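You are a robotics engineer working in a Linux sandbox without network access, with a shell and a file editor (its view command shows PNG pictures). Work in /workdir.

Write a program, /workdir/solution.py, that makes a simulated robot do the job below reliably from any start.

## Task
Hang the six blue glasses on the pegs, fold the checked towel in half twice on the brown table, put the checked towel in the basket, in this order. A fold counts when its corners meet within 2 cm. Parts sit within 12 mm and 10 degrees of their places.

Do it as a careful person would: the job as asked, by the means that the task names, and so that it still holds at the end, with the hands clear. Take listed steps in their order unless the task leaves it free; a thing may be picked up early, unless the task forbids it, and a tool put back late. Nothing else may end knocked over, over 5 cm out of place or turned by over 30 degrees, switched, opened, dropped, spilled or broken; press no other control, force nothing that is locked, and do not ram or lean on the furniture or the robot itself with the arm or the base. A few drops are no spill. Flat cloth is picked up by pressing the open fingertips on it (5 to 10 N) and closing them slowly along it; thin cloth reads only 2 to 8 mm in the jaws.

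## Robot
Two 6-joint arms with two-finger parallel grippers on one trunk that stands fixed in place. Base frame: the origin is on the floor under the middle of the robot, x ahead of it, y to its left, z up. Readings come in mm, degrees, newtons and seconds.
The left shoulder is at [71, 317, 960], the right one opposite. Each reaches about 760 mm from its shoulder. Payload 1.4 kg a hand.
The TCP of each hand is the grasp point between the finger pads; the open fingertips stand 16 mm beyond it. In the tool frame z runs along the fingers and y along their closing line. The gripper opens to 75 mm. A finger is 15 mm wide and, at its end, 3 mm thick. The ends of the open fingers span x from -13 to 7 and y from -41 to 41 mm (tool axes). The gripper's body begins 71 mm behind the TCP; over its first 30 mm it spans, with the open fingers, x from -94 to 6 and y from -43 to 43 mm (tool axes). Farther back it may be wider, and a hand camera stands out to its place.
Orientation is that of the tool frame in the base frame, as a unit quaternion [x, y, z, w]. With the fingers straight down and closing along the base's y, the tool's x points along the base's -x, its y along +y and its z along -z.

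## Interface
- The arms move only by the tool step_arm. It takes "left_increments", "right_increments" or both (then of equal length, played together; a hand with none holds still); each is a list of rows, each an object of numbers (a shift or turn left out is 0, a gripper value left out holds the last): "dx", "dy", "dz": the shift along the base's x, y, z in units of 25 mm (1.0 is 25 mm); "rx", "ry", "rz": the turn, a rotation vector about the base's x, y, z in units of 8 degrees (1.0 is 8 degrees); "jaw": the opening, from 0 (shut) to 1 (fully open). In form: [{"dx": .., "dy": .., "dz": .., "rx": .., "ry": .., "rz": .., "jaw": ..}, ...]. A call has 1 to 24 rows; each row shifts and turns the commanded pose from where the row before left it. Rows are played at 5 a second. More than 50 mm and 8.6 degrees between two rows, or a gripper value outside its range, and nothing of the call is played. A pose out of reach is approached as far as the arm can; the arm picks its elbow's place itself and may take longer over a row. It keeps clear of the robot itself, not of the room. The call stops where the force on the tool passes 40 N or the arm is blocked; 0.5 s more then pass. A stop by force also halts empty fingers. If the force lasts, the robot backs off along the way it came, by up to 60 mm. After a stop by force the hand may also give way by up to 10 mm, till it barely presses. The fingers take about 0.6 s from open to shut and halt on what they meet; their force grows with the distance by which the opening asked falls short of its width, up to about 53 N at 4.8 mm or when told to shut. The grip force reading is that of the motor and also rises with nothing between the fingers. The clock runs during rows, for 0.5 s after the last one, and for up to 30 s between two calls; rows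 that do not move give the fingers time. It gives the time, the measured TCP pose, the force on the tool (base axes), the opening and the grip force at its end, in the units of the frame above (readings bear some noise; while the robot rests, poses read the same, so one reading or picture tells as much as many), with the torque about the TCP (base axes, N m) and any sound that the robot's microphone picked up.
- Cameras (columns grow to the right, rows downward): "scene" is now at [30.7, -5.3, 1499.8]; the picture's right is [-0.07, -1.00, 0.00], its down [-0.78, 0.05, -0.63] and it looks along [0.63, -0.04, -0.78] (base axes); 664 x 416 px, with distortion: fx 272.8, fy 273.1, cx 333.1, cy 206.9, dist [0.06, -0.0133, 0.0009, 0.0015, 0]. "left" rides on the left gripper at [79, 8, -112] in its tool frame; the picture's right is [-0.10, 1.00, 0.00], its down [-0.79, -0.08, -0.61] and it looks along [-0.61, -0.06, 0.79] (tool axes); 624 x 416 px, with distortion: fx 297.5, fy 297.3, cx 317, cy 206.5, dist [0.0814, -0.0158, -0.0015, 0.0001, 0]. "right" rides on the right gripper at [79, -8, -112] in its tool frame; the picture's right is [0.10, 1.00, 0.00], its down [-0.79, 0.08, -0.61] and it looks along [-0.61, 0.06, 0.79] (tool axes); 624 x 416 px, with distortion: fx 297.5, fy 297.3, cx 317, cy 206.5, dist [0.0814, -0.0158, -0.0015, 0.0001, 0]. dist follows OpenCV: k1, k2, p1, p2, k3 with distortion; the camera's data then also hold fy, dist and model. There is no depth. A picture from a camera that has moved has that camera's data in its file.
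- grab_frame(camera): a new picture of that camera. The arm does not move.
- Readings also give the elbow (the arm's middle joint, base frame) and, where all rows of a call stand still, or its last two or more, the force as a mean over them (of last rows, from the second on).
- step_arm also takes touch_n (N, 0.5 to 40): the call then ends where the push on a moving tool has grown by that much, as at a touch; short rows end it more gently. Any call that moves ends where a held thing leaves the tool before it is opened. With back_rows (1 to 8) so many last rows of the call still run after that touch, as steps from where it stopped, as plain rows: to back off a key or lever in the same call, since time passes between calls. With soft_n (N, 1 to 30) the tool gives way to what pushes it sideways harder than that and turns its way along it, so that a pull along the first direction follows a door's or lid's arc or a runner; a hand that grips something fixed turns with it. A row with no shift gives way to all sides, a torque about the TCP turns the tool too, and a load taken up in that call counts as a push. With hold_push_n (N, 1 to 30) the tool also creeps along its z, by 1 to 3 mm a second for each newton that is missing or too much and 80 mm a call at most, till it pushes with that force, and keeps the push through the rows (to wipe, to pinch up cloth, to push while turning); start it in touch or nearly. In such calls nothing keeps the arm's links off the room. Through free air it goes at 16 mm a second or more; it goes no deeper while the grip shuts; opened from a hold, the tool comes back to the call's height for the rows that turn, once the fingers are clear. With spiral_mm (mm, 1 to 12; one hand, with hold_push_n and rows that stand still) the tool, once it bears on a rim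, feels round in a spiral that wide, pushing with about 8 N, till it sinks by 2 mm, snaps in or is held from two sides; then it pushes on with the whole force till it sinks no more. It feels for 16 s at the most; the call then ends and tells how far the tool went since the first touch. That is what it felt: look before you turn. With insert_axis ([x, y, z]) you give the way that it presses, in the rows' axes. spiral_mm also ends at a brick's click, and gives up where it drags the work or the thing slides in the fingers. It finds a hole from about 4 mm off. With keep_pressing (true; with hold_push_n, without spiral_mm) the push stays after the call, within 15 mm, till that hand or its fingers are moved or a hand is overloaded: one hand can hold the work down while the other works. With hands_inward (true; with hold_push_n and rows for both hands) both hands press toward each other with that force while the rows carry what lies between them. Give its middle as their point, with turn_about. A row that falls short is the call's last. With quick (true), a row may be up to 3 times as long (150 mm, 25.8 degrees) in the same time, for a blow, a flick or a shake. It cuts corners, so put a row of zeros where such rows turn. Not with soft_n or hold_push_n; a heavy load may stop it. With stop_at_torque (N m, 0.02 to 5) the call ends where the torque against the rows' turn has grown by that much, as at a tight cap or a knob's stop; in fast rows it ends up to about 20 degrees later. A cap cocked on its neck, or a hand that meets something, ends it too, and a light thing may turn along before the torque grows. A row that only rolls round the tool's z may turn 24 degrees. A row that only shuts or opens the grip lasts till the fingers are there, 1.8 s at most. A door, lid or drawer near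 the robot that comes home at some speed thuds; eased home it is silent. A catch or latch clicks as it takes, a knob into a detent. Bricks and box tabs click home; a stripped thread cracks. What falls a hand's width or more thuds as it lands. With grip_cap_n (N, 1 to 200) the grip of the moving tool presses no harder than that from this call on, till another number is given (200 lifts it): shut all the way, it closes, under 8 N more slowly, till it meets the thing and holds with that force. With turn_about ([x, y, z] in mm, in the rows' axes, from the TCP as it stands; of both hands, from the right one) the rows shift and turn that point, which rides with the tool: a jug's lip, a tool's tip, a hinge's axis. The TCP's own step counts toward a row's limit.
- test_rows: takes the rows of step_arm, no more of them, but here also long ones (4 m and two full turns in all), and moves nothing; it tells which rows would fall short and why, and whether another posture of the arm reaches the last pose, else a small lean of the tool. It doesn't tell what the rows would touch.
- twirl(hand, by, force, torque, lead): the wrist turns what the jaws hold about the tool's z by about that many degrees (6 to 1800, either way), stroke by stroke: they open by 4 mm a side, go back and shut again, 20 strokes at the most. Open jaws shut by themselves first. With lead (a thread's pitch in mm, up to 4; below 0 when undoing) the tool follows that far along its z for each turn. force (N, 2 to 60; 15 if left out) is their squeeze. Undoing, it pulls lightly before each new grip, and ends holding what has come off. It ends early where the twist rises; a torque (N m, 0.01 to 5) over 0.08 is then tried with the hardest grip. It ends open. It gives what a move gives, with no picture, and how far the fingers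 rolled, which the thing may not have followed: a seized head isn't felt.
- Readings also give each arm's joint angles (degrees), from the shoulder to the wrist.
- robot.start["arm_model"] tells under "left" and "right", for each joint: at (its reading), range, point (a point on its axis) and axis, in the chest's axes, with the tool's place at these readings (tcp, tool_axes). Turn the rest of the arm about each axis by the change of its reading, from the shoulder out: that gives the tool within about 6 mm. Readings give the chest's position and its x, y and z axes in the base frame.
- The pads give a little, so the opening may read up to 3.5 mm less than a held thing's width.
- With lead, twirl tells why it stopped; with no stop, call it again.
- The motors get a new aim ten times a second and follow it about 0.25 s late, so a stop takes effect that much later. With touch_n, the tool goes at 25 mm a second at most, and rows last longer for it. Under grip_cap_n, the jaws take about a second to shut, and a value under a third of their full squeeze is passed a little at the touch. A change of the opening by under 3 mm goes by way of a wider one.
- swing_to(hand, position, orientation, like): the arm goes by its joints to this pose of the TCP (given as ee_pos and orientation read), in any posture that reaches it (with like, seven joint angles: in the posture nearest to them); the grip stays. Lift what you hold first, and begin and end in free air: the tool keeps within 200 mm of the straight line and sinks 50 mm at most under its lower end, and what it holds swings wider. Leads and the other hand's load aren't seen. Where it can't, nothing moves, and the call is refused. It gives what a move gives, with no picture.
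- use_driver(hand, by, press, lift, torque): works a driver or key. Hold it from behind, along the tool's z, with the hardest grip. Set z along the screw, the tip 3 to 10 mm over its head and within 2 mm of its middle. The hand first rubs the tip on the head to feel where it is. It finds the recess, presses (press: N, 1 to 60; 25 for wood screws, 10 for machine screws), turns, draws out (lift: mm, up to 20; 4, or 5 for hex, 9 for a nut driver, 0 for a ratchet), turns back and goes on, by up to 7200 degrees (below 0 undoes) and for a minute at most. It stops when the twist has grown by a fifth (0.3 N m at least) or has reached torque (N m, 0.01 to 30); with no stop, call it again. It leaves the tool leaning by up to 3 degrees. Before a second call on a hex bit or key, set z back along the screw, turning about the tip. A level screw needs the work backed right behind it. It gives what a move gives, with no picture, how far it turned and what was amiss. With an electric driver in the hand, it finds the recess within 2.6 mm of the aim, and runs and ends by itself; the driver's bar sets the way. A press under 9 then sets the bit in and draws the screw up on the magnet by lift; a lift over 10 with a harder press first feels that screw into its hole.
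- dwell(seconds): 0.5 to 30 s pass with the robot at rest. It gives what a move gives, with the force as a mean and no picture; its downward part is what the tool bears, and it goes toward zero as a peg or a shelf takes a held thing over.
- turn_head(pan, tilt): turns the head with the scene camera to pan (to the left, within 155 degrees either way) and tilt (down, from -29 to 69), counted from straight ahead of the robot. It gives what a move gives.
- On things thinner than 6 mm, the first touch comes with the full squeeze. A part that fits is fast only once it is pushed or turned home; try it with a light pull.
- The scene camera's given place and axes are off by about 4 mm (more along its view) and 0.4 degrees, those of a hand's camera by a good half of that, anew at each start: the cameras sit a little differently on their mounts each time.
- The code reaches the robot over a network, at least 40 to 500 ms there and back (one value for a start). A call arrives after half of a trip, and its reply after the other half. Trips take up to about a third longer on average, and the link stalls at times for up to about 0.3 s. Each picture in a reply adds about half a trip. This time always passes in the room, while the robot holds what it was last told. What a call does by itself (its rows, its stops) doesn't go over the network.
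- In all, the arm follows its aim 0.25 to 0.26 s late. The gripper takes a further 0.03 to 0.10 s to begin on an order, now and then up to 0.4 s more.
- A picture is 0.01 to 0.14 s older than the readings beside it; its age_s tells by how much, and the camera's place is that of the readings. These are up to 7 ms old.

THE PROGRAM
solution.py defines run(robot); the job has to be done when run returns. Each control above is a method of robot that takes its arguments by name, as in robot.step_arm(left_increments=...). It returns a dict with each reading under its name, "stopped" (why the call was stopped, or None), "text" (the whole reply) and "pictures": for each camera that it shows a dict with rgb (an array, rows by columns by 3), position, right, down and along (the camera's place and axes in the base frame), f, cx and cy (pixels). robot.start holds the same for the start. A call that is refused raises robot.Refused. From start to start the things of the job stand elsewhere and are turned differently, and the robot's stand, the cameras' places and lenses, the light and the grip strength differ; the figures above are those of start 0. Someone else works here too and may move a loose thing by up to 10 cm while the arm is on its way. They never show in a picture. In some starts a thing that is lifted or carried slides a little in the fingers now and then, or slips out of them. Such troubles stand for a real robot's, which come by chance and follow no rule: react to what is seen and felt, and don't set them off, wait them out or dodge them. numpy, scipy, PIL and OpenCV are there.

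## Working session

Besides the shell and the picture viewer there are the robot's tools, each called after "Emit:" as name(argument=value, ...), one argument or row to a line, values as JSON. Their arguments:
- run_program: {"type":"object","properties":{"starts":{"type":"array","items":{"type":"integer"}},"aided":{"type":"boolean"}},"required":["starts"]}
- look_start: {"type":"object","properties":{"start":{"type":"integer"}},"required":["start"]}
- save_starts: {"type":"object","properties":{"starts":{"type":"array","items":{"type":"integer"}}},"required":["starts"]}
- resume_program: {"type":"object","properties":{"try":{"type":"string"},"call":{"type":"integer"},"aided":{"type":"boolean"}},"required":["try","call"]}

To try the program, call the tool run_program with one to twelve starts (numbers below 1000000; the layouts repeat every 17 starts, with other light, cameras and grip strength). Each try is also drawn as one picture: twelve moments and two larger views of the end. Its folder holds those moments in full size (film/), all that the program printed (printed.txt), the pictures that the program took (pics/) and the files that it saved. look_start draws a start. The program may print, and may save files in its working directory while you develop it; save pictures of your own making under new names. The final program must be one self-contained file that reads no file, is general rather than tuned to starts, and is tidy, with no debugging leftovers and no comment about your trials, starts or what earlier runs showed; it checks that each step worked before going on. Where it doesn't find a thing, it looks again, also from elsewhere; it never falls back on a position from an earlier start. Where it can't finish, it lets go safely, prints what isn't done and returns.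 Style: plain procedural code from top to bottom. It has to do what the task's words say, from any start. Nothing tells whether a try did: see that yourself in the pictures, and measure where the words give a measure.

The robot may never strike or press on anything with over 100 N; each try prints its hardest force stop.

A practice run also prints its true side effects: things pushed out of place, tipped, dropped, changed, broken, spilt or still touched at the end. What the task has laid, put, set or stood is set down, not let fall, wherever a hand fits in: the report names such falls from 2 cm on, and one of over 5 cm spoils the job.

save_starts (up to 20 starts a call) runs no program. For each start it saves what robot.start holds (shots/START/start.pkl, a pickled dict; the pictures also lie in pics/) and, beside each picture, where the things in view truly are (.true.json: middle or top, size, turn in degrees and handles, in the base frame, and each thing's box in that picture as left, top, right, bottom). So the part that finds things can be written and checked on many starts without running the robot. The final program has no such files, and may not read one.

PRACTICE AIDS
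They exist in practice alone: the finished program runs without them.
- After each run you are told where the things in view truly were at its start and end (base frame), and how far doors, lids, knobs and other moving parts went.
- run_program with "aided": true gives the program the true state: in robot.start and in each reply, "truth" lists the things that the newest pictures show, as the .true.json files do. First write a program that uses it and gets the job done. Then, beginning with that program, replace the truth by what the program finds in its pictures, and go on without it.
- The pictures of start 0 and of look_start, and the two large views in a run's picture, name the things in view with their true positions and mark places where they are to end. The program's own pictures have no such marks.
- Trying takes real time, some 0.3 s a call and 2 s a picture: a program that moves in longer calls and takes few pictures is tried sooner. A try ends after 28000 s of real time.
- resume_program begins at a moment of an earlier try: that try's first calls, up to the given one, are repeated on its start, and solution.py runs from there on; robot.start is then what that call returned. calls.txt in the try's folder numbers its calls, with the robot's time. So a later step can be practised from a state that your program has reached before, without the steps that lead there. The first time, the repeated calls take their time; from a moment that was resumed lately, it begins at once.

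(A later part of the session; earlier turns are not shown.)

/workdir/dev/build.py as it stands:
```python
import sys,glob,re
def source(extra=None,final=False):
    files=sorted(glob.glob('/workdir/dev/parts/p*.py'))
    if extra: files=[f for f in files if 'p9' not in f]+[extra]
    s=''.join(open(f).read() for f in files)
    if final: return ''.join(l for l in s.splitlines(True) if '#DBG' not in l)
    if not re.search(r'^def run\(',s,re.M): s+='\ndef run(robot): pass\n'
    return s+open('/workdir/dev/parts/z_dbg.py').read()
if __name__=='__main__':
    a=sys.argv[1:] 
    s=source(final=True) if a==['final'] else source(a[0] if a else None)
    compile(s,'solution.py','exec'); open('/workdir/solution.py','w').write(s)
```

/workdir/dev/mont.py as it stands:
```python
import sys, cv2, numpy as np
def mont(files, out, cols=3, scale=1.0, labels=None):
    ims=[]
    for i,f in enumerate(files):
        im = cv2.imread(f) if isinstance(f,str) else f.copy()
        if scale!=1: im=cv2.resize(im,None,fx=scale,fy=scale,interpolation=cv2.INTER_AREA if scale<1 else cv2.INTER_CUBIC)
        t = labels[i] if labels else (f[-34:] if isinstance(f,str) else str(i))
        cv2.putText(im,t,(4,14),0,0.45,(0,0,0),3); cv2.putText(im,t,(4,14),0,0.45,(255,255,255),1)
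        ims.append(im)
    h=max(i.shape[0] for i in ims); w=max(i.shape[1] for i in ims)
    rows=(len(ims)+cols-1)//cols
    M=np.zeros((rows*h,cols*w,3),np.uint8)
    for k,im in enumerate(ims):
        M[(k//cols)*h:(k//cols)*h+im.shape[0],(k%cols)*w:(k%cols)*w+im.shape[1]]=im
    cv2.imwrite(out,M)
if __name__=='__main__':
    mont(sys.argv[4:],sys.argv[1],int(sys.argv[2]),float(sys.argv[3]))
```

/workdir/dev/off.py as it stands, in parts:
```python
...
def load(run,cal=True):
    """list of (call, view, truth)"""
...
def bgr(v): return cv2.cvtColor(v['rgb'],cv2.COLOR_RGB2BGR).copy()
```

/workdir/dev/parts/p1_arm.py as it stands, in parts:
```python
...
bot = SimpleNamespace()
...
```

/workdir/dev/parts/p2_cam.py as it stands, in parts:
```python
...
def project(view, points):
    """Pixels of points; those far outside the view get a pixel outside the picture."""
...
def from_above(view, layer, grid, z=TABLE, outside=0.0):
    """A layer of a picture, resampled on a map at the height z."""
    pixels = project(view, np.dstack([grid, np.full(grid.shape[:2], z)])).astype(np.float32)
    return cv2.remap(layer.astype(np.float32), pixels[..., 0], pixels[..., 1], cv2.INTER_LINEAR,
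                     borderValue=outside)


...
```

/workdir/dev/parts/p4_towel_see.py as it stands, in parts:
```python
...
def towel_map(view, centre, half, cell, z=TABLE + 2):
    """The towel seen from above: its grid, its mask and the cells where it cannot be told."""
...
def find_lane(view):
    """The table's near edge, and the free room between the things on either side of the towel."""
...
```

```bash
cd /workdir/dev; cat parts/p3_glass.py
```

```text
# ---------------------------------------------------------------- seeing the glasses and the stand

GLASS = ((28.4, 0.0), (25.45, 47.5), (22.5, 95.0))      # radius at each height, rim down
PEG = ((21.7, 0.0), (15.0, 64.0), (11.0, 69.0))
PLATE = TABLE + 6
RING = np.array([at(toward(angle), 0) for angle in range(0, 360, 15)])


def solid(foot, profile, axes=np.eye(3)):
    return foot + np.vstack([RING * radius + UP * height for radius, height in profile]) @ axes.T


def on_stand(stand, points):
    """Points given in the axes of the stand (x, y, turn), in the base frame."""
    return at(stand, PLATE) + np.array(points, float) @ turn([0, 0, stand[2]]).T


def pegs(stand):
    return on_stand(stand, list(itertools.product((-36.25, 36.25), (-72, 0, 72), [0])))


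def stand_solids(stand):
    plate = on_stand(stand, list(itertools.product((-69.5, 69.5), np.linspace(-110, 110, 4), (-6, 0))))
    return [plate] + [solid(peg, PEG) for peg in pegs(stand)]


def paint(view, solids):
    """The pixels that these convex solids cover."""
    mask = np.zeros(view["u"].shape, np.uint8)
    for points in solids:
        X = (points - view["place"]) @ view["axes"].T
        points = points[np.hypot(X[:, 0], X[:, 1]) < 1.8 * X[:, 2]]
        if len(points) > 5:
            hull = cv2.convexHull(project(view, points).astype(np.float32))[:, 0]
            out = hull - hull.mean(0)
            hull -= 0.5 * out / (np.linalg.norm(out, axis=1)[:, None] + 1e-6)
            cv2.fillConvexPoly(mask, np.round(hull * 16).astype(np.int32), 1, shift=4)
    return mask


def evidence(view):
    """For each pixel, from -1 to 1, whether it shows a blue glass and whether the red stand."""
    u, v, free = view["u"], view["v"], ~robot_mask(view)
    blue = np.clip((v - u - 0.12) / 0.2, -1, 1)
    blue = np.where(view["light"][..., 2] > 0.25, blue, np.minimum(blue, -0.3))
    red = np.clip(np.minimum(u - 0.55, u + v - 0.28) / 0.12, -1, 1)
    return (blue * free).astype(np.float32), (red * (free & ~grown(blue > 0, 2))).astype(np.float32)


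def fit(view, layer, solids_of, guess, spread):
    """The values near guess whose solids best cover the layer, and their share of agreement."""
    guess, spread = np.array(guess, float), np.array(spread, float)
    size = np.sqrt(paint(view, solids_of(guess)).sum() + 100.0)

    def cost(x):
        mask = paint(view, solids_of(guess + x * spread))
        return 0.3 * x @ x - cv2.mean(layer, mask)[0] * cv2.countNonZero(mask) / size

    x = np.zeros(len(guess))
    for step in (0.8, -0.3):
        simplex = x + np.vstack([0 * x, step * np.eye(len(x))])
        x = minimize(cost, x, method="Nelder-Mead",
                     options=dict(initial_simplex=simplex, xatol=0.03, fatol=0.05, maxfev=120)).x
    under = layer[paint(view, solids_of(guess + x * spread)) > 0]
    return guess + x * spread, float(under.sum() / (np.abs(under).sum() + 0.15 * len(under) + 20))


def fit_glass(view, blue, guess, others, spread=10):
    """Foot of the glass near guess, and how well it agrees with the picture."""
    layer = np.where(paint(view, [solid(foot, GLASS) for foot in others]) > 0, np.minimum(blue, 0), blue)
    xy, share = fit(view, layer, lambda xy: [solid(at(xy, guess[2]), GLASS)], guess[:2], (spread, spread))
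    return at(xy, guess[2]), share


def find_stand(view, red):
    grid = plan_grid((550, 300), 400, 4.0)
    cover = cv2.blur(from_above(view, red, grid, PLATE), (55, 35))
    xy = grid[np.unravel_index(cover.argmax(), cover.shape)]
    guesses = [np.r_[xy, angle] for angle in (0, 60, -60)] + bot.stands[-1:]
    fits = [fit(view, red, stand_solids, guess, (25, 25, 15)) for guess in guesses]
    return max(fits, key=lambda found: red[paint(view, stand_solids(found[0])) > 0].sum())


def find_glasses(view, blue, known):
    """Feet of all glasses that stand in view, beginning with the known ones."""
    grid, glasses = plan_grid((550, 250), 450, 3.0), list(known)
    while len(glasses) < 6:
        layer = np.where(paint(view, [solid(foot, GLASS) for foot in glasses]) > 0, np.minimum(blue, 0), blue)
        score = sum(cv2.filter2D(from_above(view, layer, grid, TABLE + 4 + height), -1,
                                 disc(radius / 3) / disc(radius / 3).sum()) for radius, height in GLASS)
        for foot in glasses:
            score[np.linalg.norm(grid - foot[:2], axis=2) < 45] = -1
        if score.max() < 0.5:
            break
        glasses.append(at(grid[np.unravel_index(score.argmax(), score.shape)], TABLE + 4))
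        for i in 2 * list(range(len(glasses) - 1, len(known) - 1, -1)):
            if dist(glasses[i], glasses[-1]) < 140:
                glasses[i] = fit_glass(view, blue, glasses[i], glasses[:i] + glasses[i + 1:], 20)[0]
    return glasses


def glass_scene(view):
    """The loose glasses and the numbers of the pegs that bear one."""
    blue, red = evidence(view)
    stand, share = find_stand(view, red)
    if share < 0.3:
        raise Miss("the stand is not to be seen")
    if not bot.stands or np.abs(stand - bot.stands[-1]).max() > 5:
        bot.stands.append(stand)
        bot.stand = None
    places = pegs(stand)
    taken = []
    for i, peg in enumerate(places):
        tops = project(view, solid(peg, ((16, 95), (8, 95), (12, 60)))).round().astype(int)
        under = blue[np.clip(tops[:, 1], 0, len(blue) - 1), np.clip(tops[:, 0], 0, blue.shape[1] - 1)]
        if (under > 0).mean() > 0.85:
            taken.append(i)
    loose = find_glasses(view, blue, places[taken])[len(taken):]
    dbg("scene: stand", stand, share, "taken", taken, "loose", np.array(loose).tolist() and np.array(loose)[:, :2].round().tolist())  #DBG
    return loose, taken


# ---------------------------------------------------------------- hanging the glasses

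HOLD = np.array([-8.0, 0.0, -26.0])     # from the fingertips to where a glass's axis is gripped
GRIP_HEIGHT = 77.0                      # above the rim
CARRY = 868.0                           # height of a carried rim: above all other glasses
JAW_AT_TRAY, JAW_AT_STAND = 69.0, 61.0


def glass_pose(foot, R):
    return foot + UP * GRIP_HEIGHT - R @ HOLD, R


def hand_gap(pose, opening, posts):
    """The gap between a hand and upright posts (x, y, radius, top)."""
    balls = [(x, side * (opening + thick) / 2, z, thick / 2) for side in (-1, 1) for x in (-14, -2)
             for z, thick in ((0, 3), (-15, 8), (-30, 14), (-50, 23))]
    balls += [(x, y, -100, 16) for x in (-85, -45, -10) for y in (-45, 0, 45)]
    balls = np.array(balls + [(40, 0, -150, 22), (*CAMERA, 26), (0, 0, -150, 45)], float)
    centres, posts = pose[0] + balls[:, :3] @ pose[1].T, np.array(list(posts) + [(0, 0, 2000, TABLE - 20)])
    beside = np.linalg.norm(centres[:, None, :2] - posts[:, :2], axis=2) - posts[:, 2]
    above = centres[:, 2:] - posts[:, 3]
    gaps = np.where((beside > 0) & (above > 0), np.hypot(beside, above), np.maximum(beside, above))
    return (gaps - balls[:, 3:]).min()


def best_axes(foot, tilt, opening, posts):
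    """The roomiest way to hold a glass at foot with this tilt: its merit and the tool's axes."""
    ways = []
    for yaw in (0, -10, 10, -20, 20, -32, 32, -45, 45):
        R = tool(bearing("left", foot) + yaw, tilt)
        ways.append((min(hand_gap(glass_pose(foot, R), opening, posts), 16) - abs(yaw) / 12, R))
    for merit, R in sorted(ways, key=lambda way: -way[0])[:4]:
        if all(reaches("left", glass_pose(at(foot, z), R)) for z in (CARRY, foot[2])):
            return merit, R
    return -100.0, None


def plan_carry(loose, taken):
    """Which glass goes on which peg next, and the tool's axes at either end."""
    places, plans = pegs(bot.stand), []
    outer = np.sign(bearing("left", bot.stand))
    peg = max(set(range(6)) - set(taken), key=lambda i: 4 * places[i][0] + outer * places[i][1])

    def posts(glass):
        return ([(*foot[:2], 25, foot[2] + 95) for foot in loose + list(places[taken]) if foot is not glass]
                + [(*places[i][:2], 17, PLATE + 69) for i in range(6) if i != peg])

    tilts = [tilt for tilt in range(10, 66, 5) if best_axes(places[peg], tilt, JAW_AT_STAND, [])[1] is not None]
    for tilt, glass in itertools.product(tilts[:4], loose):
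        room, pick = best_axes(glass, tilt, JAW_AT_TRAY, posts(glass))
        more_room, put = best_axes(places[peg], tilt, JAW_AT_STAND, posts(glass))
        if pick is not None and put is not None:
            merit = min(room, more_room) + (room + more_room) / 4 - tilt / 5 - glass[0] / 30 + outer * glass[1] / 60
            plans.append((merit, glass, peg, pick, put))
            if merit >= max(plan[0] for plan in plans): best = (room, more_room, tilt, peg, glass)  #DBG
    if not plans:
        raise Trouble("a glass or its peg is out of reach")
    dbg("plan", *best)  #DBG
    return max(plans, key=lambda plan: plan[0])[1:]


def measure_stand():
    """The stand's place as the left hand's own camera sees it."""
    seen, found = bot.stands[-1], []
    azimuth = bearing("left", seen)
    for back, height, tilt in ((135, 905, 28), (75, 895, 38)):
        go("left", leaned("left", at(seen[:2] - back * toward(azimuth), height), tool(azimuth, tilt)),
           jaw=FULL_JAW, step=44, rest=2)
        view = look("left")
        x, share = fit(view, evidence(view)[1], lambda x: [points + UP * x[3] for points in stand_solids(x)],
                       np.r_[seen, 0], (8, 8, 1.5, 3))
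        dbg("stand", x - np.r_[seen, 0], share)  #DBG
        found += [x[:3]] if share > 0.3 else []
    if not found:
        raise Miss("the stand is not where it was")
    return np.mean(found, axis=0)


def pick_glass(glass, R, others):
    """Look at the glass from close by, grip it and lift it. Gives the place it stood at."""
    outward = at(toward(heading(R[:, 1]) - 90), 0)
    go("left", leaned("left", at(glass, 915) - 25 * outward, tool(heading(outward), 12)),
       jaw=JAW_AT_TRAY, step=44, rest=2)
    view = look("left")
    blue = evidence(view)[0]
    others = [fit_glass(view, blue, foot, [glass] + others[:i] + others[i + 1:], 5)[0]
              if dist(foot, glass) < 140 else foot for i, foot in enumerate(others)]
    foot, share = fit_glass(view, blue, glass, others)
    dbg("glass", glass, foot - glass, share)  #DBG
    if share < 0.6 or dist(foot, glass) > 18:
        raise Miss("the glass is not where it was")
    pose = glass_pose(foot, R)
    go("left", raised(pose, 70), raised(pose, 45), step=25)
    go("left", pose, step=14, rest=2)
    if lag("left")[2] > 10:
        raise Miss("the fingers met something beside the glass")
    settle(["left"], within=7, tries=1)
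    set_jaws({"left": 0}, rows=5)
    if not 43 < width("left") < 58:
        raise Miss("the glass is not in the fingers")
    tip, axes = where("left")
    bot.held = (foot - tip) @ axes
    go("left", raised(pose, 25), step=10)
    go("left", raised(pose, CARRY - foot[2] + 4), step=25)
    return foot


def see_held_glass(view, blue, R, others):
    """Where the held glass's foot is, in the tool frame; the glass stood upright at the axes R."""
    tip, axes = where("left")
    seen_through = [(0.98 * radius, height) for radius, height in GLASS]

    def placed(x):
        upright, pitch, across = axes @ R.T, turn(axes[:, 1] * x[3]), axes[:, 1]
        shift = np.cross(across, upright[:, 2]) * x[0] + across * x[1] + upright[:, 2] * x[2]
        return tip + axes @ HOLD + pitch @ axes @ (bot.held - HOLD) + shift, pitch @ upright

    layer = np.where(paint(view, [solid(foot, GLASS) for foot in others]) > 0, np.minimum(blue, 0), blue)
    x, share = fit(view, layer, lambda x: [solid(placed(x)[0], seen_through, placed(x)[1])],
                   np.zeros(4), (4, 2, 5, 4))
    dbg("held", x, share)  #DBG
    return (placed(x)[0] - tip) @ axes


def lower_glass(place, R):
    """Set the held glass down at a place and leave it. Tells whether it got all the way down."""
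    def pose(height):
        return at(place, height) - R @ bot.held, R

    go("left", pose(CARRY), pose(PLATE + 86), step=18, rest=2)
    settle(["left"], within=6, tries=1)
    for height in (PLATE + 45, place[2] - 3):
        go("left", pose(height), step=12, rest=2)
        if lag("left")[2] > 14:
            go("left", pose(CARRY), step=18)
            return False
    set_jaws({"left": JAW_AT_STAND}, rows=4)
    go("left", pose(place[2] + 30), step=12)
    go("left", pose(place[2] + 85), step=25)
    return True


def put_glass(peg, R, others):
    """Check the grip and the stand from close by, and let the held glass down over a peg."""
    outward, place = at(toward(heading(R[:, 1]) - 90), 0), pegs(bot.stand)[peg]
    go("left", (at(place, CARRY + 4) - 50 * outward - R @ bot.held, R), step=28, rest=2)
    view = look("left")
    blue, red = evidence(view)
    bot.held = see_held_glass(view, blue, R, others)
    under = red[paint(view, stand_solids(bot.stand)) > 0]
    dbg("stand agrees", under.sum() / (np.abs(under).sum() + 1500))  #DBG
    return under.sum() > -0.25 * (np.abs(under).sum() + 1500) and lower_glass(place, R)


def hang_one_glass():
    """Hang the next glass. Tells whether all of them hang already."""
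    park(["left"])
    loose, taken = glass_scene(look("scene"))
    if len(taken) == 6:
        return True
    if not loose:
        raise Miss("a glass is missing")
    if bot.stand is None:
        bot.stand = measure_stand()
    glass, peg, pick, put = plan_carry(loose, taken)
    others = [foot for foot in loose if foot is not glass] + list(pegs(bot.stand)[taken])
    foot = pick_glass(glass, pick, others)
    if not put_glass(peg, put, others):
        dbg("PUT BACK")  #DBG
        bot.stand = None
        lower_glass(foot, pick)
    return False


def hang_glasses():
    bot.stands = []
    for _ in range(16):
        try:
            if hang_one_glass():
                return
        except Miss as miss:
            dbg("MISS", miss)  #DBG
            set_jaws({"left": JAW_AT_TRAY})
    raise Trouble("not all glasses hang on their pegs")
```

```bash
cd /workdir/dev; cat parts/p5_towel_hold.py; cat t_lane.py t_lane2.py t_tw.py show.py; ls ../runs
```

```text
# ---------------------------------------------------------------- taking hold of the towel

PRESS = 7.0     # newtons on the fingertips while they pinch


def see_towel():
    """The towel in a new picture of the scene camera, with the hands out of the way."""
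    park()
    return towel_map(look("scene"), (bot.near + 130, np.mean(bot.lane)), 330, 1.5)


def upright_axes(hand, point, azimuth):
    """Axes with a level closing line across azimuth that reach the table at point; the least tilt."""
    for tilt in range(0, 46, 5):
        R = tool(azimuth, tilt)
        if reaches(hand, (at(point, TABLE), R)) and reaches(hand, (at(point, TABLE) - 90 * R[:, 2], R)):
            return R, tilt
    return None, 90


def finger_room(pose, opening):
    """The gap between a hand and what stands on either side of the free room."""
    posts = [(*foot[:2], 28, PLATE + 95) for foot in pegs(bot.stands[-1])]
    posts += [(x, bot.lane[0] - 45, 40, TABLE + 50) for x in np.arange(bot.near, bot.near + 330, 30)]
    return hand_gap(pose, opening, posts)


def pinch_ways(hand, point, inward, opening, best=None):
    """Ways to pinch at point, as (cost, axes); the jaws should close along inward."""
    ways, middle = [], point + inward * opening / 2
    for yaw in range(-90, 91, 15):
        azimuth = bearing(hand, point) + yaw
        R, tilt = upright_axes(hand, middle, azimuth)
        if R is not None and finger_room((at(middle, TABLE), R), opening) > 0:
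            askew = wrap(azimuth + 90 - heading(inward), 180)
            ways.append(((askew / 45) ** 2 + tilt / 40 + (yaw / 100) ** 2, R))
    return sorted(ways, key=lambda way: way[0])


def pinch_middle(towel, point, inward, closing, opening, inset):
    """Where to put the fingers so that both bear on the cloth, as near the tip at point as can be."""
    cloth = towel.mask | (towel.unknown & ((towel.grid - point) @ inward > 25))
    depth = (ndi.distance_transform_edt(cloth) - ndi.distance_transform_edt(~cloth)) * towel.cell
    offsets = towel.grid - point
    near = (np.linalg.norm(offsets, axis=2) < 40) & (depth > 1.5) & towel.mask
    if not near.any():
        raise Miss("the towel is not where it was")
    outness = -offsets @ inward - 0.4 * np.abs(offsets @ [inward[1], -inward[0]])
    tip = towel.grid[near][outness[near].argmax()]
    middles = plan_grid(tip, 70, 2.0).reshape(-1, 2)
    cost = np.linalg.norm(middles - tip - inward * 10, axis=1)
    for side in (-1, 1):
        cells = (middles + side * closing * (opening / 2 + 2) - towel.grid[0, 0]) / towel.cell
        cost += 3 * np.maximum(inset - ndi.map_coordinates(depth, cells.T, order=1, mode="nearest"), 0)
    dbg("tip", tip, "moved", tip - point, "middle", middles[cost.argmin()] - tip, "cost", cost.min())  #DBG
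    return middles[cost.argmin()], tip


def hover_over(poses, opening):
    """Bring the open hands over their poses on the table, and look."""
    routes = {}
    for hand, (p, R) in poses.items():
        over = (p - 90 * R[:, 2], R)
        high = leaned(hand, at(over[0], 890), R) if bot.arm[hand].aim[0][2] > 880 else over
        routes[hand] = [high, over]
    travel(routes, step=44, jaws={hand: opening for hand in poses}, rest=2)
    return {hand: towel_map(look(hand), p[:2], 130, 1.0) for hand, (p, R) in poses.items()}


def pinch(poses):
    """Press the open fingertips on the cloth and close them slowly. Gives the hands that hold it."""
    travel({hand: [raised(pose, 45), raised(pose, 16)] for hand, pose in poses.items()}, step=20, rest=2)
    settle(poses, within=4.5, tries=1)
    travel({hand: [pose] for hand, pose in poses.items()}, step=6)
    follow({hand: [pose] * 3 for hand, pose in poses.items()}, push={hand: -UP * PRESS for hand in poses})
    set_jaws({hand: 0 for hand in poses}, rows=8)
    for hand in poses: look(hand)  #DBG
    follow({hand: [raised(pose, by) for by in (0, 0, 3, 8, 16, 24, 24)] for hand, pose in poses.items()})
    for hand in poses: look(hand)  #DBG
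    dbg("PINCH", {hand: width(hand) for hand in poses})  #DBG
    return [hand for hand in poses if holds(hand)]


def holds(hand):
    return 0.5 < width(hand) < 25


def let_go(hands, opening=50):
    """Open the fingers slowly and take them up off the cloth."""
    set_jaws({hand: opening for hand in hands}, rows=6)
    travel({hand: [raised(bot.arm[hand].aim, 30)] for hand in hands}, step=12)
    travel({hand: [leaned(hand, *raised(bot.arm[hand].aim, 60))] for hand in hands}, step=30)


# ---------------------------------------------------------------- spreading the towel

def square_of(towel):
    """The corners of the least rectangle round the towel, and how much of it the towel fills."""
    cells = np.argwhere(towel.mask).astype(np.float32)
    if len(cells) < 50:
        raise Miss("the towel is not to be seen")
    box = cv2.minAreaRect(cells)
    return map_point(towel.grid, cv2.boxPoints(box)), len(cells) / ((box[1][0] + 1) * (box[1][1] + 1))


def lies_open(towel):
    corners, filled = square_of(towel)
    sides = [dist(corners[i], corners[i - 1]) for i in range(4)]
    dbg("square", np.round(sides[:2]), filled, "area", towel.mask.sum() * towel.cell ** 2 / SIDE ** 2)  #DBG
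    return min(sides) > SIDE - 18 and max(sides) < SIDE + 25 and filled > 0.92


def holds_to_try(towel):
    """Places on the outline to take hold of, each with how likely it is a true corner."""
    line = outline(towel)[0]
    found = []
    for tip in tips(towel):
        square = np.exp(-((tip.angle - 90) / (30 if tip.angle < 90 else 16)) ** 2)
        found.append(SimpleNamespace(at=tip.at, inward=tip.inward, angle=tip.angle,
                                     corner=(0.25 + 0.75 * square) * np.exp(-(tip.blunt / 10) ** 2)))
    for angle in range(0, 360, 45):
        point = line[(line @ toward(angle)).argmax()]
        if all(dist(point, hold.at) > 45 for hold in found):
            found.append(SimpleNamespace(at=point, inward=-toward(angle), angle=180.0, corner=0.0))
    return found


def choose_pair(towel, opening):
    """Two places to lift the towel by, with the tool's axes for each hand."""
    places, pairs, ways = holds_to_try(towel), [], {}
    for a, b in itertools.permutations(range(len(places)), 2):
        left, right = places[a], places[b]
        span, askew = dist(left.at, right.at), abs(wrap(heading(left.at - right.at) - 90))
        if span > 190 and askew < 100:
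            side = np.exp(-((span - SIDE) / 22) ** 2) * left.corner * right.corner
            merit = (left.corner + right.corner + side + min(span, SIDE) / 400 - 0.9 * (span > SIDE + 30)
                     - 0.4 * (askew / 90) ** 2 + 0.1 * bot.dice.normal())
            pairs.append((merit, a, b))
    dbg("places", [(p.at.round().tolist(), round(p.angle), round(float(p.corner), 2)) for p in places])  #DBG
    for _, a, b in sorted(pairs, reverse=True)[:12]:
        for hand, i in zip(HANDS, (a, b)):
            if (hand, i) not in ways:
                ways[hand, i] = pinch_ways(hand, places[i].at, places[i].inward, opening)[:5]
        for (_, Ra), (_, Rb) in sorted(itertools.product(ways["left", a], ways["right", b]),
                                       key=lambda two: two[0][0] + two[1][0]):
            chosen = {"left": (places[a], Ra), "right": (places[b], Rb)}
            if clearance({hand: (at(place.at + place.inward * 35, TABLE + 20), R)
                          for hand, (place, R) in chosen.items()}) > 15:
                return chosen
    for place in sorted(places, key=lambda place: -place.corner):
        for hand in HANDS if place.at[1] > 0 else HANDS[::-1]:
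            for _, R in pinch_ways(hand, place.at, place.inward, opening):
                return {hand: (place, R)}
    raise Trouble("the towel is out of reach")


def take_hold(chosen, opening, inset):
    """Pinch the chosen places, after a look from close by. Gives the hands that hold the towel."""
    holding = []
    for attempt in range(2):
        poses = {hand: (at(place.at + place.inward * 25, TABLE), R)
                 for hand, (place, R) in chosen.items() if hand not in holding}
        for hand, towel in hover_over(poses, opening).items():
            place, R = chosen[hand]
            middle, place.at = pinch_middle(towel, place.at, place.inward, unit(R[:2, 1]), opening, inset)
            poses[hand] = (at(middle, TABLE) - R @ FINGER_MIDDLE, R)
            dbg("TRY", hand, "opening", opening, "inset", inset, "askew", wrap(heading(R[:, 1]) - heading(place.inward), 180), "tilt", np.degrees(np.arccos(-R[2, 2])), "angle", place.angle)  #DBG
        holding += pinch(poses)
        if len(holding) == len(chosen):
            break
        opening, inset = min(opening + 15, FULL_JAW), inset + 5
        set_jaws({hand: opening for hand in chosen if hand not in holding})
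    return holding


FINGER_MIDDLE = np.array([-6.0, 0.0, 0.0])


def side_by_side(x, z, span, azimuths, y=None, angle=90.0):
    """Poses of the hands, span apart round the point (x, y) at the height z."""
    middle = np.array([x, np.mean(bot.lane) if y is None else y])
    return {hand: leaned(hand, at(middle + toward(angle) * span / 2 * (1 if hand == "left" else -1), z),
                         tool(azimuth, 0)) for hand, azimuth in azimuths.items()}


def move_through(*stages, **options):
    travel({hand: [stage[hand] for stage in stages] for hand in stages[0]}, **options)


def azimuth_of(R):
    return heading(R[:, 1]) - 90


def lift_and_stretch(chosen):
    """Lift the towel till it hangs, and part the hands till it is taut. Gives their span and azimuths."""
    a, b = (bot.arm[hand].aim[0] for hand in HANDS)
    span, angle = dist(a, b), 90 + wrap(heading(a - b) - 90)
    first = {hand: wrap(azimuth_of(bot.arm[hand].aim[1])) for hand in HANDS}
    last = {hand: np.clip(first[hand] + 90 - angle, *limits)
            for hand, limits in (("left", (-45, 35)), ("right", (-25, 50)))}
    start, end = (a + b) / 2, np.array([bot.near + 20, np.mean(bot.lane), 1060.0])
    span = max(span - 8, 175)
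    stages = []
    for share, rise in ((0.1, 0.35), (0.4, 0.6), (0.7, 0.8), (1, 1)):
        x, y, _ = start + (end - start) * share
        stages.append(side_by_side(x, start[2] + (end[2] - start[2]) * rise, span,
                                   {hand: first[hand] + (last[hand] - first[hand]) * share for hand in HANDS},
                                   y, angle + (90 - angle) * share))
    move_through(*stages, step=28, rest=1)
    while span < 430 and all(holds(hand) for hand in HANDS):
        reached = dist(where("left")[0], where("right")[0])
        dbg("stretch", span, reached)  #DBG
        if reached < span - 11:
            return reached - 8, last
        span += 35
        move_through(side_by_side(end[0], end[2], span, last), step=10, rest=2)
    return 260.0, last


def lay_out(span, azimuths):
    """Lay the hanging towel out on the table, away from the robot, and let it go."""
    far, last_span = bot.near + 255, min(span, bot.lane[1] - bot.lane[0] - 120)
    if len(azimuths) == 1:
        span = last_span = 0
    move_through(side_by_side(far - 310, 1060, span, azimuths), step=20, rest=2)
    look("scene")  #DBG
    move_through(side_by_side(far - 150, 915, span, azimuths), side_by_side(far - 30, 800, span, azimuths),
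                 side_by_side(far, TABLE + 12, last_span, azimuths), step=20, rest=1)
    let_go(list(azimuths))


def spread_once(towel):
    opening, inset = (42, 55, 68)[bot.dice.integers(3)], (-3, 5)[bot.dice.integers(2)]
    chosen = choose_pair(towel, opening)
    holding = take_hold(chosen, opening, inset)
    if len(holding) == 2:
        lay_out(*lift_and_stretch(chosen))
    elif holding:
        hand = holding[0]
        let_go([other for other in chosen if other != hand]) if len(chosen) == 2 else None
        park([other for other in HANDS if other != hand])
        p, R = bot.arm[hand].aim
        go(hand, leaned(hand, at(p, 900), R), side_by_side(bot.near + 20, 1140, 0, {hand: 0})[hand], step=28)
        lay_out(0, {hand: 0})


def spread_towel(rounds=10):
    for _ in range(rounds):
        try:
            towel = see_towel()
            if lies_open(towel):
                return towel
            spread_once(towel)
        except Miss as miss:
            dbg("MISS", miss)  #DBG
            let_go(HANDS)
    raise Trouble("the towel does not lie open")
from off import *
for s in (0,7,9,12,3,4,5,10):
    V=load(f'007_start{s}'); v=[v for v in V if v['name']=='scene'][1]
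    find_lane(v)
# planner on all layouts
for s in (0,3,4,8,9,13):
    st=pickle.load(open(f'/workdir/shots/{s}/start.pkl','rb')); connect(Fake(st)); bot.robot.pic=st['pictures']['scene']
    loose,taken=glass_scene(look('scene')); t=time.time()
    while loose:
        g,peg,a,b=plan_carry(loose,taken); loose=[f for f in loose if f is not g]; taken.append(peg)
    print('time',time.time()-t)
from off import *
ims=[]
for s in (0,7,3):
    V=load(f'007_start{s}'); v=[v for v in V if v['name']=='scene'][1]
    find_lane(v); bot.lane=(-1000,1000); t=towel_map(v,(500,50),450,3.0)
    th=(v['v']>-0.24)|((v['u']<0.24)&(v['light'][...,1]>0.55))
    im=from_above(v,bgr(v),t.grid).astype(np.uint8); im[from_above(v,th,t.grid)>0.5,0]=255; im[t.mask,1]=255
    ims.append(im[::-1,::-1].copy())
mont(ims,'m1.png',3,1.2)
from off import *
def draw(v,t,T=None,size=420):
    im=from_above(v,bgr(v),t.grid,752).astype(np.uint8); im[t.unknown]//=2
    k=size/len(im); im=cv2.resize(im,(size,size),interpolation=cv2.INTER_CUBIC)
    px=lambda p:tuple((((np.asarray(p)-t.grid[0,0])/t.cell+.5)[::-1]*k).astype(int).tolist())
    for p,s in zip(*outline(t)): cv2.circle(im,px(p),0,(0,255,0) if s else (255,0,255))
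    im2=[]
    for tp in (tips(t) if T is None else T):
        cv2.line(im,px(tp.at),px(tp.at+tp.inward*15),(255,255,0)); cv2.circle(im,px(tp.at),3,(255,255,0)); im2.append((px(tp.at),f"{tp.angle:.0f}/{tp.stray:.1f}/{tp.blunt:.0f}"))
    tr=v.get('truth',{}).get('checked towel')
    if tr:
        for c in tr['own_corners']: cv2.circle(im,px(c[:2]),2,(255,0,0),-1)
    im=im[::-1,::-1].copy()
    for (x,y),s in im2: cv2.putText(im,s,(size-x-25,size-y-6),0,.36,(0,255,255))
    return im
if __name__=='__main__':
  ims=[]
  for s in (0,7,9,12,3,4,5,10):
    V=load(f'007_start{s}'); sc=[v for v in V if v['name']=='scene']; find_lane(sc[1])
    for v in ([sc[1]] if s in (0,7,9,12) else [])+[v for v in sc if v['call'] in (62,64,84,85) and s!=3 or v['call']==62]:
        ims.append(draw(v,towel_map(v,(480,np.mean(bot.lane)),280,1.5)))
    for v in V:
        if v['name']!='scene' and (s,v['call']) in ((3,31),(4,46),(4,64),(5,47),(5,31),(10,47),(10,66),(3,64),(4,68)):
            p=forward(v['name'],true_joints(v['joints'][v['name']],0,bot.arm[v['name']].errors))[0]
            ims.append(draw(v,towel_map(v,p[:2],130,1.0)))
  mont(ims,'m1.png',5,0.95)
import sys
from off import *
run,first=sys.argv[1],int(sys.argv[2]); last=int(sys.argv[3]) if len(sys.argv)>3 else 10**6
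cols=int(sys.argv[4]) if len(sys.argv)>4 else 3; sc=float(sys.argv[5]) if len(sys.argv)>5 else 1
V=[v for v in load(run) if first<=v['call']<=last]
ims=[]
for v in V:
    im=bgr(v); t=v['truth'].get('checked towel')
    if t:
        for i,p in enumerate(project(v,np.array(t['own_corners']))):
            cv2.circle(im,tuple(p.astype(int).tolist()),5,(255,255,0)); cv2.putText(im,str(i),tuple((p+6).astype(int).tolist()),0,.45,(255,255,0))
    ims.append(im)
mont(ims,'m1.png',cols,sc,[f"{v['call']} {v['name']}" for v in V])
001_start0
003_start3
004_start3
005_start10
005_start3
005_start4
005_start5
006_start10
006_start3
006_start4
006_start5
007_start0
007_start10
007_start12
007_start3
007_start4
007_start5
007_start7
007_start9
008_start0
008_start1
008_start10
008_start13
008_start14
008_start3
008_start4
008_start5
008_start8
008_start9
009_start20
009_start21
009_start22
009_start25
009_start26
009_start27
009_start37
009_start38
009_start39
009_start44
```

```bash
cd /workdir/dev; cat > t_lane3.py <<'E'
from off import *
ims=[]
for s in (20,21,22,25,26,44):
    V=load(f'009_start{s}'); c=pickle.load(open(f'/workdir/runs/009_start{s}/mark_glasses.pkl','rb'))[0]
    v=[v for v in V if v['name']=='scene' and v['call']<=c][-1]
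    find_lane(v); bot.lane=(-1000,1000); t=towel_map(v,(500,50),450,3.0)
    th=(v['v']>-0.24)|((v['u']<0.24)&(v['light'][...,1]>0.55))
    im=from_above(v,bgr(v),t.grid).astype(np.uint8); im0=im.copy(); im[from_above(v,th,t.grid)>0.5,0]=255; im[t.mask,1]=255
    ims+= [im0[::-1,::-1].copy(),im[::-1,::-1].copy()]
mont(ims,'m1.png',4,1.3)
E
python3 t_lane3.py; grep -n "TRY\|PINCH\|stretch\|places\|MISS\|square\|tip \[" ../runs/009_start26/log.txt | cut -c1-330
```

```text
lane 314.0 344.0 (np.float64(-120.0), np.float64(16.0))
lane 260.0 320.0 (np.float64(-285.0), np.float64(-137.0))
lane 317.0 347.0 (np.float64(-168.0), np.float64(13.0))
lane 212.0 320.0 (np.float64(-114.0), np.float64(67.0))
lane 191.0 320.0 (np.float64(-141.0), np.float64(241.0))
lane 314.0 344.0 (np.float64(-162.0), np.float64(-83.0))
90:MISS an arm fell short of its pose
102:MISS an arm fell short of its pose
114:MISS an arm fell short of its pose
126:MISS an arm fell short of its pose
138:MISS an arm fell short of its pose
150:MISS an arm fell short of its pose
162:MISS an arm fell short of its pose
174:MISS an arm fell short of its pose
186:MISS an arm fell short of its pose
198:MISS an arm fell short of its pose
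210:MISS an arm fell short of its pose
222:MISS an arm fell short of its pose
234:MISS an arm fell short of its pose
246:MISS an arm fell short of its pose
255:square [229. 139.] 0.67 area 0.24
256:places [([321.0, 6.0], 119, 0.26), ([376.0, -36.0], 111, 0.29), ([459.0, 63.0], 122, 0.19), ([448.0, 134.0], 112, 0.37), ([358.0, 207.0], 66, 0.28), ([348.0, 136.0], 173, 0.0), ([325.0, 91.0], 119, 0.26), ([414.0, 174.0], 180, 0.0), ([418.0, -9.0], 180, 0.0)]
260:tip [359.6 205.6] moved [ 1.2 -1.4] middle [  4. -18.] cost 9.07
261:TRY left opening 42 inset -3 askew -13.94 tilt 0.0 angle 66.4
262:tip [376.5 -31.2] moved [0.1 4.7] middle [ 2. 20.] cost 10.14
263:TRY right opening 42 inset -3 askew 4.22 tilt 0.0 angle 110.7
273:PINCH {'left': 2.0, 'right': 3.0}
275:stretch 189.5 189.9
277:stretch 224.5 223.61
279:stretch 259.5 258.07
281:stretch 294.5 290.46
283:stretch 329.5 323.53
285:stretch 364.5 340.75
294:square [247. 364.] 0.7 area 0.7
295:places [([633.0, -104.0], 149, 0.22), ([621.0, 235.0], 99, 0.44), ([603.0, 238.0], 121, 0.15), ([391.0, 134.0], 88, 0.78), ([433.0, 182.0], 180, 0.0), ([512.0, -139.0], 180, 0.0)]
300:tip [609.9 218.5] moved [-11.5 -16.6] middle [-18. -28.] cost 23.35
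301:TRY left opening 55 inset 5 askew 1.6 tilt 20.0 angle 99.46
302:tip [391.2 133.7] moved [-0.3 -0.2] middle [34.  4.] cost 24.24
303:TRY right opening 55 inset 5 askew -1.04 tilt 25.0 angle 88.46
313:PINCH {'left': 2.3, 'right': 1.7}
315:stretch 175 154.82
324:square [282. 323.] 0.81 area 0.83
325:places [([304.0, -122.0], 89, 0.93), ([353.0, -106.0], 178, 0.0), ([597.0, -50.0], 127, 0.21), ([620.0, 147.0], 85, 0.71), ([327.0, 160.0], 127, 0.22), ([310.0, 146.0], 132, 0.23), ([290.0, -23.0], 180, 0.0)]
329:tip [311.2 146.4] moved [1.5 0.7] middle [ 12. -14.] cost 10.01
330:TRY left opening 42 inset -3 askew -11.71 tilt 0.0 angle 131.8
331:tip [ 305.  -119.2] moved [1. 3.] middle [14. 14.] cost 10.59
332:TRY right opening 42 inset -3 askew -25.33 tilt 0.0 angle 88.74
343:PINCH {'left': 2.0, 'right': 2.3}
345:stretch 220.69 210.68
347:stretch 255.69 216.72
356:square [304. 286.] 0.91 area 0.89
357:places [([310.0, -68.0], 93, 0.94), ([613.0, -82.0], 84, 0.79), ([606.0, 184.0], 64, 0.28), ([310.0, 172.0], 101, 0.59), ([308.0, 54.0], 180, 0.0), ([425.0, -100.0], 180, 0.0)]
361:tip [ 611.2 -121.8] moved [ -1.8 -39.8] middle [-42.  36.] cost 45.34
362:TRY left opening 55 inset 5 askew 62.85 tilt 40.0 angle 84.18
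363:tip [312.5 -69. ] moved [ 2.9 -1.4] middle [26. 22.] cost 24.17
364:TRY right opening 55 inset 5 askew 9.86 tilt 0.0 angle 93.49
375:PINCH {'left': 1.7, 'right': 3.3}
377:MISS an arm fell short of its pose
```

View /workdir/dev/m1.png

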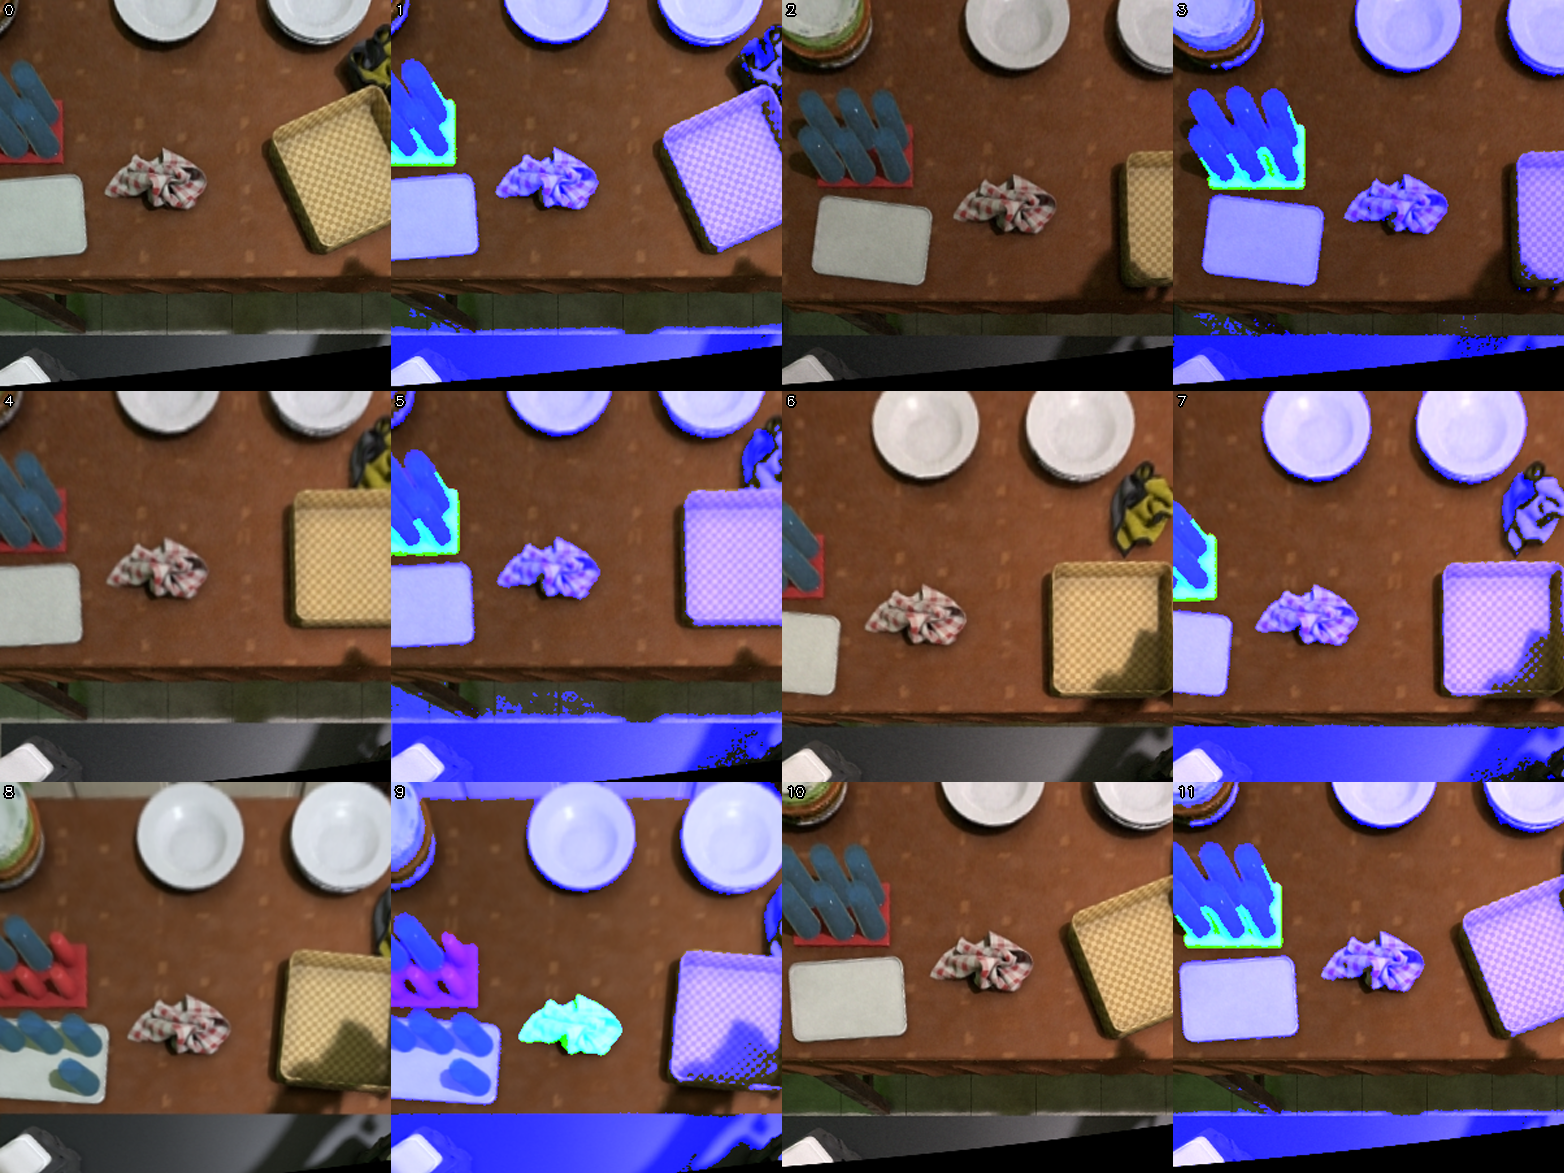

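```bash
cd /workdir/dev; sed -n 254,385p ../runs/009_start26/log.txt | grep "look" | tr -s ' ' | tr '\n' ';'; cat show3.py; sed -n 375,380p ../runs/009_start26/log.txt | cut -c1-600
```

```text
 [168] look scene [[360, 89, 751], [374, -27, 763], [380, 64, 813], [359, 206, 751]] 0.21 824.0; [170] look left [[360, 89, 751], [374, -27, 763], [380, 64, 813], [359, 206, 751]] 0.21 824.0; [171] look right [[360, 89, 751], [374, -27, 763], [380, 64, 813], [359, 206, 751]] 0.21 824.0; [176] look left [[360, 89, 751], [379, -2, 775], [384, 41, 791], [367, 170, 764]] 0.2 817.0; [177] look right [[360, 89, 751], [379, -2, 775], [384, 41, 791], [367, 170, 764]] 0.2 817.0; [179] look left [[360, 89, 751], [372, -8, 795], [384, 45, 792], [361, 179, 781]] 0.21 816.0; [180] look right [[360, 89, 751], [372, -8, 795], [384, 45, 792], [361, 179, 781]] 0.21 816.0; [188] look scene [[287, 143, 837], [262, -114, 1086], [265, -53, 1041], [265, 213, 1074]] 0.23 1090.0; [194] look scene [[393, 130, 755], [566, -149, 751], [560, -51, 756], [592, 224, 756]] 0.56 784.0; [197] look left [[393, 130, 755], [566, -149, 751], [560, -51, 756], [592, 224, 756]] 0.56 784.0; [198] look right [[393, 130, 755], [566, -149, 751], [560, -51, 756], [592, 224, 756]] 0.56 784.0; [203] look left [[423, 138, 751], [566, -149, 751], [560, -51, 756], [581, 210, 751]] 0.53 784.0; [204] look right [[423, 138, 751], [566, -149, 751], [560, -51, 756], [581, 210, 751]] 0.53 784.0; [206] look left [[399, 138, 751], [566, -148, 751], [561, -49, 756], [570, 211, 752]] 0.52 784.0; [207] look right [[399, 138, 751], [566, -148, 751], [561, -49, 756], [570, 211, 752]] 0.52 784.0; [210] look scene [[240, -27, 1058], [238, -41, 759], [326, 122, 764], [247, 112, 1053]] 0.13 1075.0; [216] look scene [[528, -12, 779], [302, -115, 756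], [317, 139, 751], [562, 119, 760]] 0.68 784.0; [218] look left [[528, -12, 779], [302, -115, 756], [317, 139, 751], [562, 119, 760]] 0.68 784.0; [219] look right [[528, -12, 779], [302, -115, 756], [317, 139, 751], [562, 119, 760]] 0.68 784.0; [225] look left [[524, -13, 778], [315, -110, 751], [331, 122, 757], [560, 119, 760]] 0.69 783.0; [226] look right [[524, -12, 778], [315, -110, 751], [331, 122, 757], [560, 119, 760]] 0.69 783.0; [228] look left [[518, -16, 777], [316, -109, 759], [325, 121, 774], [555, 116, 760]] 0.7 790.0; [229] look right [[518, -16, 777], [317, -109, 759], [325, 121, 774], [555, 116, 760]] 0.7 790.0; [233] look scene [[288, -86, 757], [272, -66, 1045], [267, 153, 1064], [344, 146, 763]] 0.23 1077.0; [239] look scene [[320, -43, 769], [579, -70, 753], [565, 174, 753], [342, 148, 761]] 0.74 781.0; [241] look left [[320, -43, 769], [579, -70, 753], [565, 174, 753], [342, 148, 761]] 0.74 781.0; [242] look right [[320, -43, 769], [579, -70, 753], [565, 174, 753], [342, 148, 761]] 0.74 781.0; [248] look left [[304, -49, 764], [567, -65, 755], [541, 161, 753], [322, 130, 761]] 0.66 778.0; [249] look right [[304, -49, 764], [567, -65, 755], [541, 161, 753], [322, 130, 761]] 0.66 778.0; [251] look left [[319, -34, 784], [552, -58, 755], [541, 162, 753], [323, 131, 761]] 0.64 795.0; [252] look right [[319, -34, 784], [552, -58, 755], [541, 162, 753], [323, 131, 761]] 0.64 795.0;import sys
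from off import *
# show3.py cols run:call,call ... : crops round the fingertips of hand pictures
ims=[];labs=[]
for a in sys.argv[2:]:
    run,calls=a.split(':'); calls=[int(c) for c in calls.split(',')]
    for v in load(run):
        if v['call'] in calls:
            im=bgr(v); t=v['truth'].get('checked towel')
            if t:
                for i,p in enumerate(project(v,np.array(t['own_corners']))):
                    cv2.circle(im,tuple(p.astype(int).tolist()),3,(255,255,0)); cv2.putText(im,str(i),tuple((p+6).astype(int).tolist()),0,.4,(255,255,0))
            ims.append(im[60:270,170:470]); labs.append(f"{run[4:]} {v['call']} {v['name'][0]} w{v['widths'].get(v['name'])}")
mont(ims,'m1.png',int(sys.argv[1]),1.1,labs)
PINCH {'left': 1.7, 'right': 3.3}
   [253] t=402.7 real=732  left hand out of reach, approached as far as the arm can: row 3 (row 3: the arm would meet the other arm; shor l:[564.4 -65.9 826.9] off[ 224.4 -229.9 -233.1] rot[ 18.5 -34.9 -84.9] held[-18.1 -64.5  40.4  43.3   5.1  74.8] F[4.6, -1.9, -0.6] w1.7/54.4 r:[332.1 -44.7 845.7] off[  -7.9   19.3 -214.3] rot[  3.2  22.5 -89.6] held[  6.2 -10.3 -35.7  27.8   1.3 -85.9] F[-0.3, -0.6, -0.7] w3.3/54.4
MISS an arm fell short of its pose
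   [254] t=404.9 real=738   l:[561.2 -61.4 821.8] off[-3.3  4.5 -5.2] rot[0.9 0.9 0.9] held[ 0.  -0.1 -0.4 -0.5 -0.6 -0.6] F[4.5, -3.5, 0.4] w50.5/0.0 r:[326.8 -48.  847.3] off[-5.3 -3.3  1.6] rot[-0.6  1.2  1.1] held[ 0.  -0.1  0.5 -1.5  0.3  1.1] F[0.6, -0.1, -1.2] w49.5/0.0
   [255] t=406.3 real=739   l:[561.1 -60.9 854.2] off[-3.3  4.9 -2.8] rot[0.4 0.9 1.3] held[-0.1 -0.2 -2.8  1.1 -1.4 -0.2] F[-0.6, 0.9, -0.9] w50.5/0.0 r:[330.4 -45.3 885.7] off[-1.7 -0.6 10. ] rot[ 0.1 -0.   2.1] held[ 0.1 -0.4  0.5 -1.   0.4  1.2] F[-0.6, -1.4, -2.2] w49.5/0.0
   [256] t=407.5 real=740  left hand out of reach, approached as far as the arm can: row 2 (row 2: the arm would meet the other arm; shor right hand out of reach, approached as far as the arm can: row 2 (row 2: the arm would meet the other arm; sho l:[561.4 -59.8 881.7] off[ -3.    6.  -35.2] rot[2.3 3.6 1.4] held[-0.  -4.7  2.1 -2.2 -1.4 -0.2] F[4.4, -2.3, 0.6] w50.5/0.0 r:[326.  -45.4 917.2] off[ -6.1  -0.6 -18.5] rot[-0.3  0.5  2.6] held[-0.3 -1.2 -5.   4.6  0.4  1.3] F[-1.0, 0.6, -1.4] w49.5/0.0
```

```bash
cd /workdir/dev; cat > show4.py <<'E'
import sys
from off import *
# show4.py cols run:first-last ... : top views (scene) / crops (hands)
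ims=[];labs=[]
kinds=sys.argv[2]
for a in sys.argv[3:]:
    run,calls=a.split(':'); lo,hi=map(int,calls.split('-'))
    for v in load(run):
        if lo<=v['call']<=hi and v['name'][0] in kinds:
            im=bgr(v); t=v['truth'].get('checked towel')
            if t:
                for i,p in enumerate(project(v,np.array(t['own_corners']))):
                    cv2.circle(im,tuple(p.astype(int).tolist()),2,(255,255,0)); cv2.putText(im,str(i),tuple((p+4).astype(int).tolist()),0,.3,(255,255,0))
            if v['name']=='scene':
                c=project(v,np.array([430,40,790.])).astype(int); im=cv2.resize(im[c[1]-95:c[1]+115,c[0]-150:c[0]+150],(450,315),interpolation=cv2.INTER_CUBIC)
            else: im=cv2.resize(im[20:335,95:545],(450,315))
            ims.append(im); labs.append(f"{run[4:]} {v['call']} {v['name'][0]} w{v['widths'].get(v['name'],'')}")
mont(ims,'m1.png',int(sys.argv[1]),min(1,1560/450/int(sys.argv[1])),labs)
E
python3 show4.py 4 s 009_start26:168-260
```

```text
(no output)
```

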